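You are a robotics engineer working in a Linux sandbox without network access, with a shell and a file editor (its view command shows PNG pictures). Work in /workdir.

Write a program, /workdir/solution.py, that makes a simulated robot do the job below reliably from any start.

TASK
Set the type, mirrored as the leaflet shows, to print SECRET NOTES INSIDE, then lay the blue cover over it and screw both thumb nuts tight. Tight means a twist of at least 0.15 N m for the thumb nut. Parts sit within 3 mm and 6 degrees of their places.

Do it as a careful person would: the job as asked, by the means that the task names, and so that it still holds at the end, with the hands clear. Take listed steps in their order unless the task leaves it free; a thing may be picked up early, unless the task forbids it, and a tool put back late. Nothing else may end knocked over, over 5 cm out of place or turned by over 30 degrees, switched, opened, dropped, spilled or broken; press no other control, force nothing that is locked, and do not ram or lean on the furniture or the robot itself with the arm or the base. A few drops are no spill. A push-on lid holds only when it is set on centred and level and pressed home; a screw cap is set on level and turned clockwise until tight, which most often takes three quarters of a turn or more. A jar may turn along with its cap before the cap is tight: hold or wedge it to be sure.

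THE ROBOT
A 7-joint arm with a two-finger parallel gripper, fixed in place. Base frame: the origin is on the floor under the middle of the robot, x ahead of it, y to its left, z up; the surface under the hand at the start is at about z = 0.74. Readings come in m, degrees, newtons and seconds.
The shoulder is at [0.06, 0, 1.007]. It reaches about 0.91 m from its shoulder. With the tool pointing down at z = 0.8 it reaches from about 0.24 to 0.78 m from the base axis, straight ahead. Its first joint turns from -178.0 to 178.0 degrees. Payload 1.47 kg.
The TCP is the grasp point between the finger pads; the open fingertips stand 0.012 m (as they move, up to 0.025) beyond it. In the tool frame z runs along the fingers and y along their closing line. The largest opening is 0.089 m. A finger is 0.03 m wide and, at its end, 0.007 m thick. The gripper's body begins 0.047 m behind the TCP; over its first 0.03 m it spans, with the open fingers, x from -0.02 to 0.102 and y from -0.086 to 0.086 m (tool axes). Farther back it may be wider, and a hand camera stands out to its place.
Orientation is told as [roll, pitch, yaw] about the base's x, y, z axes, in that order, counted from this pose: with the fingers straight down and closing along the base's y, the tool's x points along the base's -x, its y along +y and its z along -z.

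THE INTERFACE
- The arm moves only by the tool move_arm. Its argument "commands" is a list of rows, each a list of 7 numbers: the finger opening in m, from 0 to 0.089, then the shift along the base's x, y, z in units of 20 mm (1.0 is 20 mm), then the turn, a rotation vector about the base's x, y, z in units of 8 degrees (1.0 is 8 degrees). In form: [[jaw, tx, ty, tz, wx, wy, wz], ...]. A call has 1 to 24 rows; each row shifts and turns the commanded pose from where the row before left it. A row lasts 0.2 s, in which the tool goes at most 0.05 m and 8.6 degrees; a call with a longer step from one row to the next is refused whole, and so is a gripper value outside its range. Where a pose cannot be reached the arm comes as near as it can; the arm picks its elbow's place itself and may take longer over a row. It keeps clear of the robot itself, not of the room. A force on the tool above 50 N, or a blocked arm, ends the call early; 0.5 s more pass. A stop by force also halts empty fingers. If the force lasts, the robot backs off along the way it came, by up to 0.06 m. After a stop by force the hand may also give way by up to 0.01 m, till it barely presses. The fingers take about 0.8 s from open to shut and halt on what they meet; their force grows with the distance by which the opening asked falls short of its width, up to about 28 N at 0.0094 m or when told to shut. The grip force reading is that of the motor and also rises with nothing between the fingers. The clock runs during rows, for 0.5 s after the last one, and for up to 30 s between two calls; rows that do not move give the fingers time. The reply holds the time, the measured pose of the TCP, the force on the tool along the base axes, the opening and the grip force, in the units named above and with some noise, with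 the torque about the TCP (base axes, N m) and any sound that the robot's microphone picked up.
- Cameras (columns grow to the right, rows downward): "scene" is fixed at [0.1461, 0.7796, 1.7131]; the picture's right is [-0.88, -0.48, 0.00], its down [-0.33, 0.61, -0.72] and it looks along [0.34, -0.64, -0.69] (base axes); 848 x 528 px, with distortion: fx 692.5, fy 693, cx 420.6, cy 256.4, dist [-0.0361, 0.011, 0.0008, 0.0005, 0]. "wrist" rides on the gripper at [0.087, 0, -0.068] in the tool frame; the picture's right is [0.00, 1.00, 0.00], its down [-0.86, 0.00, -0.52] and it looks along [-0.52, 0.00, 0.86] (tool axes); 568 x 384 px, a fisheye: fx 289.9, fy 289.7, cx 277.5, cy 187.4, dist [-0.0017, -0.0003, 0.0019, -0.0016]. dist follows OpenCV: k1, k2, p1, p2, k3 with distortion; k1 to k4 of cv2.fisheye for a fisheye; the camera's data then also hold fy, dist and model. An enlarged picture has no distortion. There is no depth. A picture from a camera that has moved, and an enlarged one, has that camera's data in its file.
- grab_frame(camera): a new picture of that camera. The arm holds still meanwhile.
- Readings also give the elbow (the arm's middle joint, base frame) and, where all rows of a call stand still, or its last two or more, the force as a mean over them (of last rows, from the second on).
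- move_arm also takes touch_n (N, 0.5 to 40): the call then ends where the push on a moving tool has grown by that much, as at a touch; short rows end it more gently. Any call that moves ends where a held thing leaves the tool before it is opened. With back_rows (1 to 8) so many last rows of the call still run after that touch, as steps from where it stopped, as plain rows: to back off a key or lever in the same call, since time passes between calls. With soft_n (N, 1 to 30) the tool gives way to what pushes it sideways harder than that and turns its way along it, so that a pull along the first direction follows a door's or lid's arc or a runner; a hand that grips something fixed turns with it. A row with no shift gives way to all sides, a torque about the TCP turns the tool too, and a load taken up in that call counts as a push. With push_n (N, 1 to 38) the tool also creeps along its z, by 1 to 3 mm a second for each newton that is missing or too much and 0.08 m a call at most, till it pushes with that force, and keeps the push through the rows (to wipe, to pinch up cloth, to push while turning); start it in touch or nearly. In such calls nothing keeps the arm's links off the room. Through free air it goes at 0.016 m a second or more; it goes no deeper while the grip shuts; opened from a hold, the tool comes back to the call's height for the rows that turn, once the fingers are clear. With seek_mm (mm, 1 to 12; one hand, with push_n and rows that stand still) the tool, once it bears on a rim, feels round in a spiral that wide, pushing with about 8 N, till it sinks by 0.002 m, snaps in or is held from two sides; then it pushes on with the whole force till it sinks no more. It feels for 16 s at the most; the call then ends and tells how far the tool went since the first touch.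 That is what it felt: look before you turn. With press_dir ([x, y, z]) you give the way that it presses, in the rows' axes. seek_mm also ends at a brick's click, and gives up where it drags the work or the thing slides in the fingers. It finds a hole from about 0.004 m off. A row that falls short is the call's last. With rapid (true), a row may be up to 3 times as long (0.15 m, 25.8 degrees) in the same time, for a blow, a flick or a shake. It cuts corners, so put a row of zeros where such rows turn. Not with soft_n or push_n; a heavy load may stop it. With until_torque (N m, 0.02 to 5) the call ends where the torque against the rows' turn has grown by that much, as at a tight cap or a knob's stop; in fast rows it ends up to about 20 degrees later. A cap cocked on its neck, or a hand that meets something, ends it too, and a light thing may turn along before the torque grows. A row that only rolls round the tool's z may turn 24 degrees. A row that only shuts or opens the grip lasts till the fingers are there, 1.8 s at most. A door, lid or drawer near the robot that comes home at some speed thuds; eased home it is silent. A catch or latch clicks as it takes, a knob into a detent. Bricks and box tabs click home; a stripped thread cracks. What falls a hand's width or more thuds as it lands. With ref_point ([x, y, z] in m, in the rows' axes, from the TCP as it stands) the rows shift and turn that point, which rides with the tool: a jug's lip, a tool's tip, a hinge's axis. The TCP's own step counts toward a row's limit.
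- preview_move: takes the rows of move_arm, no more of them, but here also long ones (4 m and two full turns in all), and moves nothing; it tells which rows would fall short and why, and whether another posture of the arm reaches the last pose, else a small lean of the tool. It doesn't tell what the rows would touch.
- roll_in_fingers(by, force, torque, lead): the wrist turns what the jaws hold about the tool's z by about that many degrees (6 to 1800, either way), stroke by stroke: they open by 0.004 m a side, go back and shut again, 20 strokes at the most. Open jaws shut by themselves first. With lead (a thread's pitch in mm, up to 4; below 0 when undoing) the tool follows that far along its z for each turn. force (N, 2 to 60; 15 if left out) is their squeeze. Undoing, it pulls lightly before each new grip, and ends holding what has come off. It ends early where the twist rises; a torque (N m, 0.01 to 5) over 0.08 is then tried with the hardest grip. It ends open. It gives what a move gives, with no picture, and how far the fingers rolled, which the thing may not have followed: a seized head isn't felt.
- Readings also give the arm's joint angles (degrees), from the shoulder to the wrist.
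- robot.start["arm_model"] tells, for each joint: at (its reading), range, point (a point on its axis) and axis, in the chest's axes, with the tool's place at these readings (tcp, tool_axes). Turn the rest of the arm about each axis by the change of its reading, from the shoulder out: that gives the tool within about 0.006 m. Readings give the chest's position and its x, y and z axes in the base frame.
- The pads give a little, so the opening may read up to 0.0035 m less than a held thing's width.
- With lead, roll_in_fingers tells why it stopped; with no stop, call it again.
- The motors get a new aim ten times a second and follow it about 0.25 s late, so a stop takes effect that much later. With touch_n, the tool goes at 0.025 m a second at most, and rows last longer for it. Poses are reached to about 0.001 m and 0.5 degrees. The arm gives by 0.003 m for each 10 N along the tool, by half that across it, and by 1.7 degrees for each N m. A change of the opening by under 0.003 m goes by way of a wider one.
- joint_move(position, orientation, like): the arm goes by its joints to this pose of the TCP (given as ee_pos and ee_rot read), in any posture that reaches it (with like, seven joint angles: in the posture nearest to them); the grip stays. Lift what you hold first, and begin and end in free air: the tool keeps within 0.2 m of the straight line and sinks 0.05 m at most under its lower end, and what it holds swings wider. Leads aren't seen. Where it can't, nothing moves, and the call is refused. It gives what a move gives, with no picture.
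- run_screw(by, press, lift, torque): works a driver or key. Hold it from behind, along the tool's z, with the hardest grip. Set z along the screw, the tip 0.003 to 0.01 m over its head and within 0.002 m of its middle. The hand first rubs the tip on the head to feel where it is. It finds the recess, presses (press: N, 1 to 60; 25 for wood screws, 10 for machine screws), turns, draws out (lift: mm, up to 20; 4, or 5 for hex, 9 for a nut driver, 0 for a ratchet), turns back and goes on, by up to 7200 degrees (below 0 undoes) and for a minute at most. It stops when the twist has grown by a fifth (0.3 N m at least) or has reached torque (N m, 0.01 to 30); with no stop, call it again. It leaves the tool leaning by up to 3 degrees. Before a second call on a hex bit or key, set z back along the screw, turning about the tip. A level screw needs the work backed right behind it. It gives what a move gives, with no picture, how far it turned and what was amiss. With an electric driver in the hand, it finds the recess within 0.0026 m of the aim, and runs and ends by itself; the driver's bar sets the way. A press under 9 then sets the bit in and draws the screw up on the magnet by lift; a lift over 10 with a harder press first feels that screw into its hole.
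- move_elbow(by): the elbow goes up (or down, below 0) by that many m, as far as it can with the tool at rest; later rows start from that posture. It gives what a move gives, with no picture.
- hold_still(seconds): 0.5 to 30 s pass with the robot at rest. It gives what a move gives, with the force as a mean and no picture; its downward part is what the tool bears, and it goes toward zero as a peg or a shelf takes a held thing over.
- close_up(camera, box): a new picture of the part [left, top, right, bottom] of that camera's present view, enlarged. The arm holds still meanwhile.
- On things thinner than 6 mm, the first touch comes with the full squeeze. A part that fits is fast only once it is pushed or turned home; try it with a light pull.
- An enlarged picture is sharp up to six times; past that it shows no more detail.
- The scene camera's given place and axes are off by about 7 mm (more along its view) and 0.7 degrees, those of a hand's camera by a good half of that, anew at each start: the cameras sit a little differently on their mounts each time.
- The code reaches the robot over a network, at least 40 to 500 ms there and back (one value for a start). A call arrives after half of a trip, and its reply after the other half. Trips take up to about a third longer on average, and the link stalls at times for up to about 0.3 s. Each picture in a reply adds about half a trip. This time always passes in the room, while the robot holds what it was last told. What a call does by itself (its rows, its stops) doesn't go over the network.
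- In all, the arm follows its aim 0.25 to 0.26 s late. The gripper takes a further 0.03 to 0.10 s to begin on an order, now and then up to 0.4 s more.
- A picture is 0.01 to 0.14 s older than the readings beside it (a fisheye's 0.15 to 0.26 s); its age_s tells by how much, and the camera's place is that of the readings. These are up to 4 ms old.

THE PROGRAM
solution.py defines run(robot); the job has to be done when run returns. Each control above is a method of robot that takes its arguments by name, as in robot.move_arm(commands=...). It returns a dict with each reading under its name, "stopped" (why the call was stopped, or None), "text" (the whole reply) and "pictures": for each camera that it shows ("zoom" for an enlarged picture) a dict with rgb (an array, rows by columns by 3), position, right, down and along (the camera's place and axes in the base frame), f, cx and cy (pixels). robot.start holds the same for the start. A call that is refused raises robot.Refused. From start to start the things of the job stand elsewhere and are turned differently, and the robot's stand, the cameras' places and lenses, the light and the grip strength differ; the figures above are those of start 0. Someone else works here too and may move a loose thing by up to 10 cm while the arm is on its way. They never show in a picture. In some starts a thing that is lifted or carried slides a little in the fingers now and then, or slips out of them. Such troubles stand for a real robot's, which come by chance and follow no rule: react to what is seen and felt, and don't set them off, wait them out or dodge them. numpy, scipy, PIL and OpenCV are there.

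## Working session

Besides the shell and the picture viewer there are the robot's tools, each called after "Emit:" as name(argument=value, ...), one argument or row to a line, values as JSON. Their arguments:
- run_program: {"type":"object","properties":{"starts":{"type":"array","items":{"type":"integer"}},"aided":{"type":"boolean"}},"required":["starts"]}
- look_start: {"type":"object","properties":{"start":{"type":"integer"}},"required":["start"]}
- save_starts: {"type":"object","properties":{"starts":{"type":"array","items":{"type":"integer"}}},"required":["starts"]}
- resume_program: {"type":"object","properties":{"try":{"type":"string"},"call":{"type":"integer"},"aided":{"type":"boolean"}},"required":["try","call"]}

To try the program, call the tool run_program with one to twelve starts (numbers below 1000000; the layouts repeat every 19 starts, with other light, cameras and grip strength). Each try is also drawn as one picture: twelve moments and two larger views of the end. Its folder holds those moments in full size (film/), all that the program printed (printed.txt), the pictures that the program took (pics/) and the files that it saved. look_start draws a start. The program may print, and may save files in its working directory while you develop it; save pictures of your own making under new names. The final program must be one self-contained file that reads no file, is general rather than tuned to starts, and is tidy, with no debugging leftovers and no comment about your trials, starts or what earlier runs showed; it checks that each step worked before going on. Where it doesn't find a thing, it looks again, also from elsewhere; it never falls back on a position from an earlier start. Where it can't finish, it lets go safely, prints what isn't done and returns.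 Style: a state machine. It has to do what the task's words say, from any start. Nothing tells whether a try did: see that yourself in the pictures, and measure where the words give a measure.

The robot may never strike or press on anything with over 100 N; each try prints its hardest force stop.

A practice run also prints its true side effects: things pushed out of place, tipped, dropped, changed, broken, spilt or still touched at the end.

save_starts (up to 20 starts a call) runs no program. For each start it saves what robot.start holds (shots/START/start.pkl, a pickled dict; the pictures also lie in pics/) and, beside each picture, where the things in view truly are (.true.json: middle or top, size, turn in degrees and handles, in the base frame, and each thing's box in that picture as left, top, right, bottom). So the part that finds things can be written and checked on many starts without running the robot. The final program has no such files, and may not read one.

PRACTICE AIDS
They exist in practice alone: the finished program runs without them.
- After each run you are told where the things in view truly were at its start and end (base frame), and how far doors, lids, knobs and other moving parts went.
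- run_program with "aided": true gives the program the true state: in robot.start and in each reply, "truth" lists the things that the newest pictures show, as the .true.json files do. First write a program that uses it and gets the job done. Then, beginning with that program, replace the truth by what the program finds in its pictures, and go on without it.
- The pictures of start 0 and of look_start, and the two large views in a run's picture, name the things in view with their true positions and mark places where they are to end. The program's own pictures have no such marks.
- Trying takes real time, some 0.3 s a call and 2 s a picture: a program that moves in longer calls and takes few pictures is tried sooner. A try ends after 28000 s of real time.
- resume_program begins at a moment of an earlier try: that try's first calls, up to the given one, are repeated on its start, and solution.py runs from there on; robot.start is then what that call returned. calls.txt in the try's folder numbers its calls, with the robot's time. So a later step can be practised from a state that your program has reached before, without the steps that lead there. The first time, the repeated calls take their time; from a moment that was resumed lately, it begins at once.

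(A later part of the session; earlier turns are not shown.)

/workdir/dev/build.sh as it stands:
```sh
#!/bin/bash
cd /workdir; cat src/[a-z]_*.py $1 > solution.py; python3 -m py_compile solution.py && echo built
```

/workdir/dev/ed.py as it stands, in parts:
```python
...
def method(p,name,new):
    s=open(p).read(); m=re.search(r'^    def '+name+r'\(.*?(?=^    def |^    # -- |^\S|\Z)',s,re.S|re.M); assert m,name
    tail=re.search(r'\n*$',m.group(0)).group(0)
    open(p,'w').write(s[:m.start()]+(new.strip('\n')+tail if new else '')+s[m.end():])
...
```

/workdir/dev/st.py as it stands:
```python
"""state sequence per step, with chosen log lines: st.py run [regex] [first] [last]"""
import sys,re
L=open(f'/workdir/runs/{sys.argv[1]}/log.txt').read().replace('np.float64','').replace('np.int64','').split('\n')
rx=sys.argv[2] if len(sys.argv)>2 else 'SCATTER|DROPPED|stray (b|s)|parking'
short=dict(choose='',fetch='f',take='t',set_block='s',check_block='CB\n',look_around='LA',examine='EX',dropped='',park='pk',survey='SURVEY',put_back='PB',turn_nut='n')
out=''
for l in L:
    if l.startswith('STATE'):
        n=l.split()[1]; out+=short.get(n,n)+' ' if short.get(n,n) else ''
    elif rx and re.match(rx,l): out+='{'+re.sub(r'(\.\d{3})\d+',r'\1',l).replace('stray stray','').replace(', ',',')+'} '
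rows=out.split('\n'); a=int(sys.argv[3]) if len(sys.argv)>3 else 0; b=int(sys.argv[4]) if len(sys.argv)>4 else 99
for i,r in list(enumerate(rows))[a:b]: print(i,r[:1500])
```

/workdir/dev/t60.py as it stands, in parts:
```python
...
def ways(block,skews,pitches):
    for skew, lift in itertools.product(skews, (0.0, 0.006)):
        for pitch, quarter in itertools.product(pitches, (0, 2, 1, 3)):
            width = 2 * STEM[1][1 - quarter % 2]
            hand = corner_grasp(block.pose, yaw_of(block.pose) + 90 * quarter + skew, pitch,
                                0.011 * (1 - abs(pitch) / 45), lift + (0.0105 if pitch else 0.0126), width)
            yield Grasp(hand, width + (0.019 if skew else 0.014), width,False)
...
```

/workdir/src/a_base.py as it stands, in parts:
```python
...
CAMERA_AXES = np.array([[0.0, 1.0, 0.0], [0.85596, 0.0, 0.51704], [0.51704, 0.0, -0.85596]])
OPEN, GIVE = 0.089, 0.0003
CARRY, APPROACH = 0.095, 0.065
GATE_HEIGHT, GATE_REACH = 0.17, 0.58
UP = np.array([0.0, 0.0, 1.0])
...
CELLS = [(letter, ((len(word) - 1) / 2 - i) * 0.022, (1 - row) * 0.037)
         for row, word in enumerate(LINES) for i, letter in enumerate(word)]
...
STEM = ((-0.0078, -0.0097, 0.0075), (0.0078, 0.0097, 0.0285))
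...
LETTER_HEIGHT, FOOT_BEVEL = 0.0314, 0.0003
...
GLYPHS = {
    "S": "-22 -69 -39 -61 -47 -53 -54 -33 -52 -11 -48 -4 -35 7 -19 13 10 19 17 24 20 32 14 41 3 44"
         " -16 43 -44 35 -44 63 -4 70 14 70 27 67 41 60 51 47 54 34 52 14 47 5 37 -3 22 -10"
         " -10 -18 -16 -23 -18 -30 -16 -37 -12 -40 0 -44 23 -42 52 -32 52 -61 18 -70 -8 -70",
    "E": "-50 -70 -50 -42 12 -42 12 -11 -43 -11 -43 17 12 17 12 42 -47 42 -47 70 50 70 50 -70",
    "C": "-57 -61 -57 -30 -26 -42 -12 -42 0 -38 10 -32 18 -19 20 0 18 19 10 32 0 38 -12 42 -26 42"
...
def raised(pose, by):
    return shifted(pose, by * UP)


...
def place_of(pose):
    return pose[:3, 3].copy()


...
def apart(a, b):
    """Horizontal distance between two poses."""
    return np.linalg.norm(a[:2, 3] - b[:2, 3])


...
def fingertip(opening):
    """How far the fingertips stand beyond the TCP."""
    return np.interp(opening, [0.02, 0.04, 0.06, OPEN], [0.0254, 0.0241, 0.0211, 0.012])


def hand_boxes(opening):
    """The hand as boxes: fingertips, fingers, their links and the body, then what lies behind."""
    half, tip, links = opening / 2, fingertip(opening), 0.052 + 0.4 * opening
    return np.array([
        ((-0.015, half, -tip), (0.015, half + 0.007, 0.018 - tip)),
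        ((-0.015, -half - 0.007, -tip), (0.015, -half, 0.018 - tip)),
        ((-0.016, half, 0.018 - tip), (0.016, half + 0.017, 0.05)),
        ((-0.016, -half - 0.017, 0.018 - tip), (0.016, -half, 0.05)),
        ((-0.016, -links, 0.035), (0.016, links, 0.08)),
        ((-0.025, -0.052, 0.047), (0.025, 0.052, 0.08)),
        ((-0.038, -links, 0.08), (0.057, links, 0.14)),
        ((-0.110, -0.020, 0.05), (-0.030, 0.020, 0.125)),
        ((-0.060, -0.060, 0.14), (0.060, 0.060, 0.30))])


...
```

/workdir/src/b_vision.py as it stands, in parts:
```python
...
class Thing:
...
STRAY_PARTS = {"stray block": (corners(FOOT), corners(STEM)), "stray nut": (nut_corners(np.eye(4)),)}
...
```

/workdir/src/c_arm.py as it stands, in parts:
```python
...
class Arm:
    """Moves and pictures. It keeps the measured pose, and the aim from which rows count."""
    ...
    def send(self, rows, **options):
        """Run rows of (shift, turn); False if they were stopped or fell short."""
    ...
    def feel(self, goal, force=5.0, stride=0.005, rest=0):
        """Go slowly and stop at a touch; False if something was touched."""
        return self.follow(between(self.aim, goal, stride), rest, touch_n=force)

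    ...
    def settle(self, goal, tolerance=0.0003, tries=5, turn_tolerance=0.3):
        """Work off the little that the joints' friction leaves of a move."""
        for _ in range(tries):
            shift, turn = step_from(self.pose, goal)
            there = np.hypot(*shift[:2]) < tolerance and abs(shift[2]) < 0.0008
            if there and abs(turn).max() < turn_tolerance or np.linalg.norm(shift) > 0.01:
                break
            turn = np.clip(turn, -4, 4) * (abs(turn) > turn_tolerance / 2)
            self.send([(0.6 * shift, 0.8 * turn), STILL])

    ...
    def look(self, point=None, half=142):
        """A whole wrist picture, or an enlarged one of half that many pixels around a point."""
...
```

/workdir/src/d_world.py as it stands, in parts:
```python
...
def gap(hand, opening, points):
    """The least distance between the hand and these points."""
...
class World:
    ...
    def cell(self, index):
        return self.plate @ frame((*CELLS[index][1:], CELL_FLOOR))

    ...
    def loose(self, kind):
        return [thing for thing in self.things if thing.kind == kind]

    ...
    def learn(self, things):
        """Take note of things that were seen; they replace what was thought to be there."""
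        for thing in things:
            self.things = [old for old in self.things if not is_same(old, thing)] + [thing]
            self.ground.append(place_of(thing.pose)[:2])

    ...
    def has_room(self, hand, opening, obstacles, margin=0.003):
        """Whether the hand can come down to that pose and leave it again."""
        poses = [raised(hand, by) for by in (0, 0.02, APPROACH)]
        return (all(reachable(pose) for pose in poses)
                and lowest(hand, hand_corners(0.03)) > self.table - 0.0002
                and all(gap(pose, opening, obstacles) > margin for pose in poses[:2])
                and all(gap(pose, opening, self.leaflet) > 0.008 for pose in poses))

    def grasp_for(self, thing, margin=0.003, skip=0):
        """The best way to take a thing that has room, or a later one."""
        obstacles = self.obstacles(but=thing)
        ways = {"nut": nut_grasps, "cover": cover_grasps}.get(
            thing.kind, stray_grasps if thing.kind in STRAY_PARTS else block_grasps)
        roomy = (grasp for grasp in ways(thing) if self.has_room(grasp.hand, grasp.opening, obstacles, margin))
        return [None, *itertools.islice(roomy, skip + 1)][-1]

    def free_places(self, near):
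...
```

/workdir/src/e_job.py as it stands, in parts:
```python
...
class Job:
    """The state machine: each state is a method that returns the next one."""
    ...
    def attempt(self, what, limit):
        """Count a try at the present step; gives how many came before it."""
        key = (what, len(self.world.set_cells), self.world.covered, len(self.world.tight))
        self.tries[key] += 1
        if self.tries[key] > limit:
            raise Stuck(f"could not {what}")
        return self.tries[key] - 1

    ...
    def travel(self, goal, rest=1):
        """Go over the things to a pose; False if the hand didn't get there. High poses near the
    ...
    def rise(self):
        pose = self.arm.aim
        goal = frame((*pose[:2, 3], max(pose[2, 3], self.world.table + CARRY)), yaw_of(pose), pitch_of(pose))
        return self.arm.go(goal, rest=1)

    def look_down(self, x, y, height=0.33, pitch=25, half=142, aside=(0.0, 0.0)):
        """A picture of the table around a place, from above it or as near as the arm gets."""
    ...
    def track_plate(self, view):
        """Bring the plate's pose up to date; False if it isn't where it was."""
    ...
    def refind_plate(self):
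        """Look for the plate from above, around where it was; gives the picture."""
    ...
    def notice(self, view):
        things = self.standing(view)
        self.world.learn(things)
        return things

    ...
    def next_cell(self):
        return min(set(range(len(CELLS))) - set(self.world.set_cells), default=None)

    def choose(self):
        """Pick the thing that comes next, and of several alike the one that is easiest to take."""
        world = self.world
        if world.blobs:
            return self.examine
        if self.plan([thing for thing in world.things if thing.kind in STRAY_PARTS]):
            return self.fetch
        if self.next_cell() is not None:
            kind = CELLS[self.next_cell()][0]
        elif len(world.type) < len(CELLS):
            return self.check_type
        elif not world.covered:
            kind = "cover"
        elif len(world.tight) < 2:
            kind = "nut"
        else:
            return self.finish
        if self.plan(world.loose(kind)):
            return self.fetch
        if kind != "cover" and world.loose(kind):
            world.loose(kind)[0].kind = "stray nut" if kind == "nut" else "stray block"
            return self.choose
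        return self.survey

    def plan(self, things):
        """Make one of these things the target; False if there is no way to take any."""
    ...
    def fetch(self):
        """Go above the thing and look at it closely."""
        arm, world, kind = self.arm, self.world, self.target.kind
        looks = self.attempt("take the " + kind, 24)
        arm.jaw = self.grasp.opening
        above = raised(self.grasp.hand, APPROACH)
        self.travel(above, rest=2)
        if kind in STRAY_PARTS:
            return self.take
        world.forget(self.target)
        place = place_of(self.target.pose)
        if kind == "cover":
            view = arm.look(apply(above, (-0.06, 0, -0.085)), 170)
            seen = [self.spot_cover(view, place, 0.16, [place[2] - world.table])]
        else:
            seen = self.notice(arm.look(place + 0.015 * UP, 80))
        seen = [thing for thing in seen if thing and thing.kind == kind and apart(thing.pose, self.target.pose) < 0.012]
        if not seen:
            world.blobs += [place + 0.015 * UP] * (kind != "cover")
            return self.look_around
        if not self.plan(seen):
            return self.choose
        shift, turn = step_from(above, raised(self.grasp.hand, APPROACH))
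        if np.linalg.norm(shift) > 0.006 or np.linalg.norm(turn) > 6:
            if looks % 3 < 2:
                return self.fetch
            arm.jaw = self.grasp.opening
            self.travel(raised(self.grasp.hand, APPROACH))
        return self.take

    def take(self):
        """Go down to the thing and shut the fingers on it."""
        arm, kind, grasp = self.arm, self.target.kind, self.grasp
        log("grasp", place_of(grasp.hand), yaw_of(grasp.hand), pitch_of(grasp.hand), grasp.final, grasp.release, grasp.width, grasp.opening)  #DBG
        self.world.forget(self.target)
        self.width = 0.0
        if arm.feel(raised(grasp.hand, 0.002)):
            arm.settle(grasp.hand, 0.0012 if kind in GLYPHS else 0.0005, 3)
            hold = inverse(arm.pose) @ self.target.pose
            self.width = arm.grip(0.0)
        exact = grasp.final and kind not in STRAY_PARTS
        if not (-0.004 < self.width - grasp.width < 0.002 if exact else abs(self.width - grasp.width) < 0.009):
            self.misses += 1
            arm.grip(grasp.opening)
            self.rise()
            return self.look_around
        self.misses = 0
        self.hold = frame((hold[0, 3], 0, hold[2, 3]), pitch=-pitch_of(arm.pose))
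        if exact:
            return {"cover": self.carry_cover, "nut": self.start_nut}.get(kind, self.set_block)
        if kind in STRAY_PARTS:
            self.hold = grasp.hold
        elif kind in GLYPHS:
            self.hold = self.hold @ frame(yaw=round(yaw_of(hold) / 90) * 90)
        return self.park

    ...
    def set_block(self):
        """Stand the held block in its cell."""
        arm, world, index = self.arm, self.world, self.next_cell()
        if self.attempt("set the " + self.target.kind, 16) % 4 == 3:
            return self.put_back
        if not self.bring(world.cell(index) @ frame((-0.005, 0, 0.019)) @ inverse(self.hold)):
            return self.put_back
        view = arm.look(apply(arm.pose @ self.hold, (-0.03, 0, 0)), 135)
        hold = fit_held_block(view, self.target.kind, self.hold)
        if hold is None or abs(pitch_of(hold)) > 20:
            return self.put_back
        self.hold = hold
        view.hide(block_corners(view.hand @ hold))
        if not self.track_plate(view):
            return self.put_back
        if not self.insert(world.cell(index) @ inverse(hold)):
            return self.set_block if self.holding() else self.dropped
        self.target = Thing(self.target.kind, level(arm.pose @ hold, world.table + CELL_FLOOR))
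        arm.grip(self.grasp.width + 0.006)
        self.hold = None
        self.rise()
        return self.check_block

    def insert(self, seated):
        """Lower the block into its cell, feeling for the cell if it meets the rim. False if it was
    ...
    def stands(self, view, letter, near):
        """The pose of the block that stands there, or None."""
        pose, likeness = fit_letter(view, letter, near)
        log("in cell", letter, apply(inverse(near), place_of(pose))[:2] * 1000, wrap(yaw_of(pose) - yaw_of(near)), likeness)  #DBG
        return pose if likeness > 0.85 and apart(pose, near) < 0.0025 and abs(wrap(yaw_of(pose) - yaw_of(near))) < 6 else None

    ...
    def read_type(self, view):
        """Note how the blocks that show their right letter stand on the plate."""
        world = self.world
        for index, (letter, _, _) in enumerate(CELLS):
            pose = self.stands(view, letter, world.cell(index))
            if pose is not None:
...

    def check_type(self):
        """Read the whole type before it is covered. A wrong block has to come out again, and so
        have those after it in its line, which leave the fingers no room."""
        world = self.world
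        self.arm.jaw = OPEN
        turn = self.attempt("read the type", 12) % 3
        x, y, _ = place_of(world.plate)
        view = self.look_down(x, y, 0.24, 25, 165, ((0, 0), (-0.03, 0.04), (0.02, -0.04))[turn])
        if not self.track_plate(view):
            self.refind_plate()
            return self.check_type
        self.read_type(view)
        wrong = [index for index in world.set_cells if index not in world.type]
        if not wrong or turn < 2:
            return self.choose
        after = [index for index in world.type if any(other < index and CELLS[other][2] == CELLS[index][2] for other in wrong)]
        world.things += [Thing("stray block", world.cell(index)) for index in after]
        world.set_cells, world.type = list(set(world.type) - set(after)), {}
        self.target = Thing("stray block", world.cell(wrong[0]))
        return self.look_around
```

View /workdir/dev/m.png

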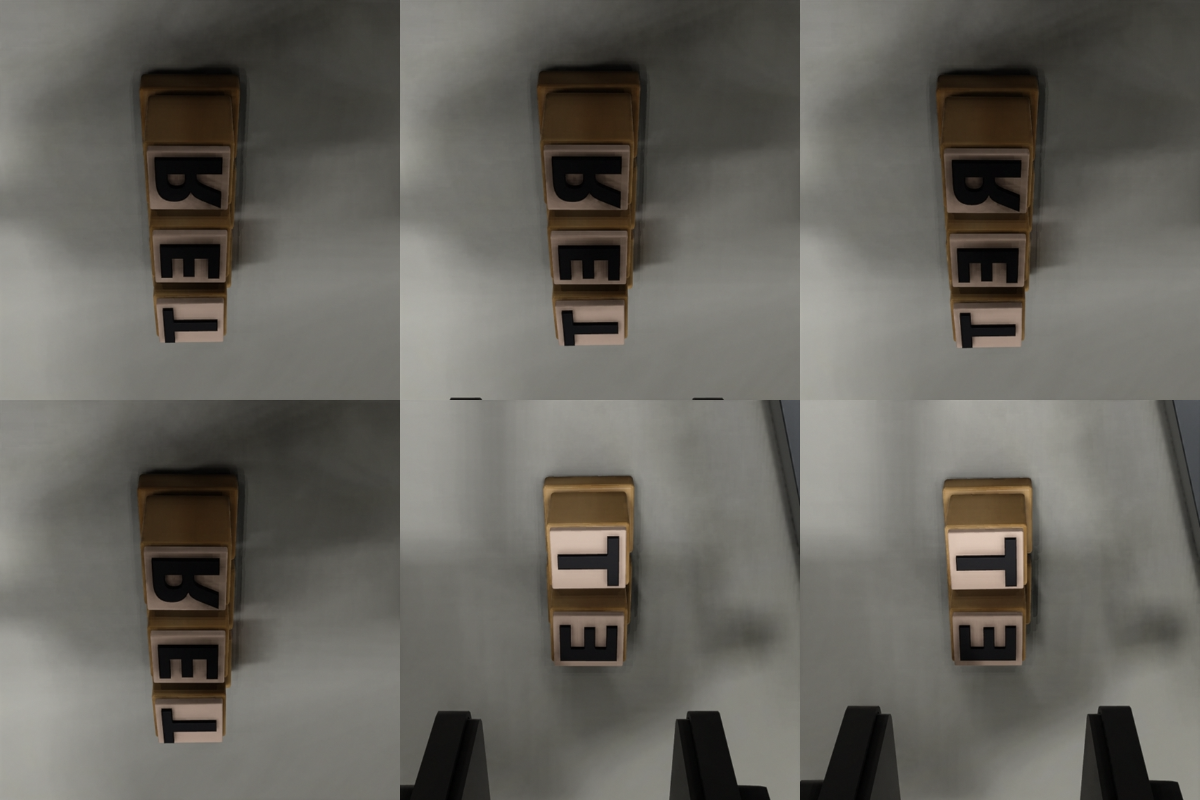

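```bash
cd /workdir; python3 - <<'E'
import sys; sys.path.insert(0,'dev'); from ed import *
sub(A,'''    """The hand as boxes: fingertips, fingers, their links and the body, then what lies behind."""''',
'''    """The hand as boxes: fingertips, fingers, links and body, then what lies behind and the ribs."""''')
sub(A,'''        ((-0.060, -0.060, 0.14), (0.060, 0.060, 0.30))])''','''        ((-0.060, -0.060, 0.14), (0.060, 0.060, 0.30)),
        ((-0.008, half, RIB - tip), (0.008, half + 0.0145, 0.0)),
        ((-0.008, -half - 0.0145, RIB - tip), (0.008, -half, 0.0))])''')
sub(A,"OPEN, GIVE = 0.089, 0.0003\n","OPEN, GIVE, RIB = 0.089, 0.0003, 0.008\n")
sub(C,'''            if there and abs(turn).max() < turn_tolerance or np.linalg.norm(shift) > 0.01:
''','''            blocked = np.linalg.norm(shift) > 0.01 or np.linalg.norm(self.reply["contact_force"]) > 4
            if blocked or there and abs(turn).max() < turn_tolerance:
''')
sub(D,'''        roomy = (grasp for grasp in ways(thing) if self.has_room(grasp.hand, grasp.opening, obstacles, margin))
''','''        roomy = (grasp for grasp in ways(thing) if self.has_room(grasp.hand, grasp.opening, obstacles, margin)
                 and gap(grasp.hand, grasp.width - 0.002, obstacles) > margin / 2)
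''')
method(E,'choose','''    def wanted(self):
        """The kind of thing that the job needs next."""
        if self.next_cell() is not None:
            return CELLS[self.next_cell()][0]
        return "nut" if self.world.covered else "cover"

    def choose(self):
        """Pick the thing that comes next, and of several alike the one that is easiest to take.
        If there is no room to take it, a neighbour has to go first."""
        world, kind = self.world, self.wanted()
        if world.blobs:
            return self.examine
        if self.plan([thing for thing in world.things if thing.kind in STRAY_PARTS]):
            return self.fetch
        if self.next_cell() is None and len(world.type) < len(CELLS):
            return self.check_type
        if len(world.tight) == 2:
            return self.finish
        if self.plan(world.loose(kind)):
            return self.fetch
        if kind == "cover" or not world.loose(kind):
            return self.survey
        hemmed = world.loose(kind)[0]
        if self.plan([thing for thing in world.things if thing.kind in (*GLYPHS, "nut")
                      and apart(thing.pose, hemmed.pose) < 0.045]):
            return self.fetch
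        hemmed.kind = "stray nut" if kind == "nut" else "stray block"
        return self.choose
''')
sub(E,'''            seen = self.notice(arm.look(place + 0.015 * UP, 80))
        seen = [thing for thing in seen if thing and thing.kind == kind and apart(thing.pose, self.target.pose) < 0.012]
        if not seen:
''','''            view = arm.look(place + 0.015 * UP, 80)
            seen = self.notice(view)
        seen = [thing for thing in seen if thing and thing.kind == kind and apart(thing.pose, self.target.pose) < 0.012]
        pose = self.stands(view, kind, self.target.pose) if kind in GLYPHS and not seen else None
        if pose is not None:
            seen = [Thing(kind, pose)]
            world.learn(seen)
        if not seen:
''')
sub(E,"exact = grasp.final and kind not in STRAY_PARTS","exact = grasp.final and kind == self.wanted()")
sub(E,'''        arm.grip(self.grasp.width + 0.006)
        self.hold = None
        self.rise()
''','''        arm.grip(self.grasp.width + 0.0036)
        self.hold = None
        arm.send([(0.003 * UP, np.zeros(3))] * 4)
        self.rise()
''')
method(E,'check_type','''    def check_type(self):
        """Read the whole type before it is covered. A block that stays wrong has to come out
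        again, and so have those after it in its line, which leave the fingers no room."""
        world = self.world
        self.arm.jaw = OPEN
        turn = self.attempt("read the type", 16) % 4
        x, y, _ = place_of(world.plate)
        view = self.look_down(x, y, 0.24, 25, 165, ((0, 0), (-0.03, 0.04), (0.02, -0.04), (0, 0))[turn])
        if not self.track_plate(view):
            self.refind_plate()
            return self.check_type
        self.read_type(view)
        wrong = [index for index in world.set_cells if index not in world.type]
        if not wrong or turn == 0:
            return self.choose
        if turn < 3:
            return self.square_up
        after = [index for index in world.type if any(other < index and CELLS[other][2] == CELLS[index][2] for other in wrong)]
        world.things += [Thing("stray block", world.cell(index)) for index in after]
        world.set_cells, world.type = list(set(world.type) - set(after)), {}
        self.target = Thing("stray block", world.cell(wrong[0]))
        return self.look_around

    def square_up(self):
        """Nudge the blocks that lean in their cells upright, between the very tips of the fingers."""
        arm, world = self.arm, self.world
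        for index in set(world.set_cells) - set(world.type):
            hand = raised(world.cell(index), LETTER_HEIGHT + 0.0007 - RIB + fingertip(0.02))
            arm.jaw = 0.035
            if self.travel(raised(hand, 0.03)) and arm.feel(hand, 2.5):
                arm.settle(hand, 0.0005, 3)
                arm.grip(2 * STEM[1][1] + 0.0015)
                arm.grip(0.028)
            self.rise()
        world.type = {}
        return self.check_type
''')
E
grep -n "def choose" -B3 -A3 src/e_job.py | head -20
cat > dev/x9.py <<'E'

# dev: provoke leaning blocks by opening wide in the cells
_grip = Arm.grip
def grip(self, jaw):
    if abs(jaw - 0.023) < 1e-6 and JOB[0].next_cell() in (8, 10, 13, 15):
        jaw = 0.0325
    return _grip(self, jaw)
Arm.grip = grip
JOB = []
_init = Job.__init__
def init(self, robot):
    _init(self, robot); JOB.append(self)
Job.__init__ = init
Job.carry_cover = lambda self: None
E
sh dev/build.sh dev/x9.py
```

```text
281-            return CELLS[self.next_cell()][0]
282-        return "nut" if self.world.covered else "cover"
283-
284:    def choose(self):
285-        """Pick the thing that comes next, and of several alike the one that is easiest to take.
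286-        If there is no room to take it, a neighbour has to go first."""
287-        world, kind = self.world, self.wanted()
built
```

```bash
cd /workdir && ls && wc -l src/*.py && cat dev/build.sh && cat dev/x9.py && cat dev/rep.sh
```

```text
__pycache__
dev
pics
runs
shots
solution.py
src
start0
  225 src/a_base.py
  617 src/b_vision.py
  145 src/c_arm.py
  291 src/d_world.py
  551 src/e_job.py
  235 src/f_rest.py
 2064 total
#!/bin/bash
cd /workdir; cat src/[a-z]_*.py $1 > solution.py; python3 -m py_compile solution.py && echo built

# dev: provoke leaning blocks by opening wide in the cells
_grip = Arm.grip
def grip(self, jaw):
    if abs(jaw - 0.023) < 1e-6 and JOB[0].next_cell() in (8, 10, 13, 15):
        jaw = 0.0325
    return _grip(self, jaw)
Arm.grip = grip
JOB = []
_init = Job.__init__
def init(self, robot):
    _init(self, robot); JOB.append(self)
Job.__init__ = init
Job.carry_cover = lambda self: None
#!/bin/bash
# short report: only the steps that were not plain
for r in "$@"; do echo "== $r"; python3 /workdir/dev/st.py $r 'DROPPED|stray (b|s)|tight |UNDO|missing \{.[A-Za-z]' | grep -v '^[0-9]*  f t s CB$' | grep -v '^[0-9]*  f f t pk f t s CB$'| grep -v '^[0-9]*  f t pk f t s CB$' | cut -c1-${W:-900}; done
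```

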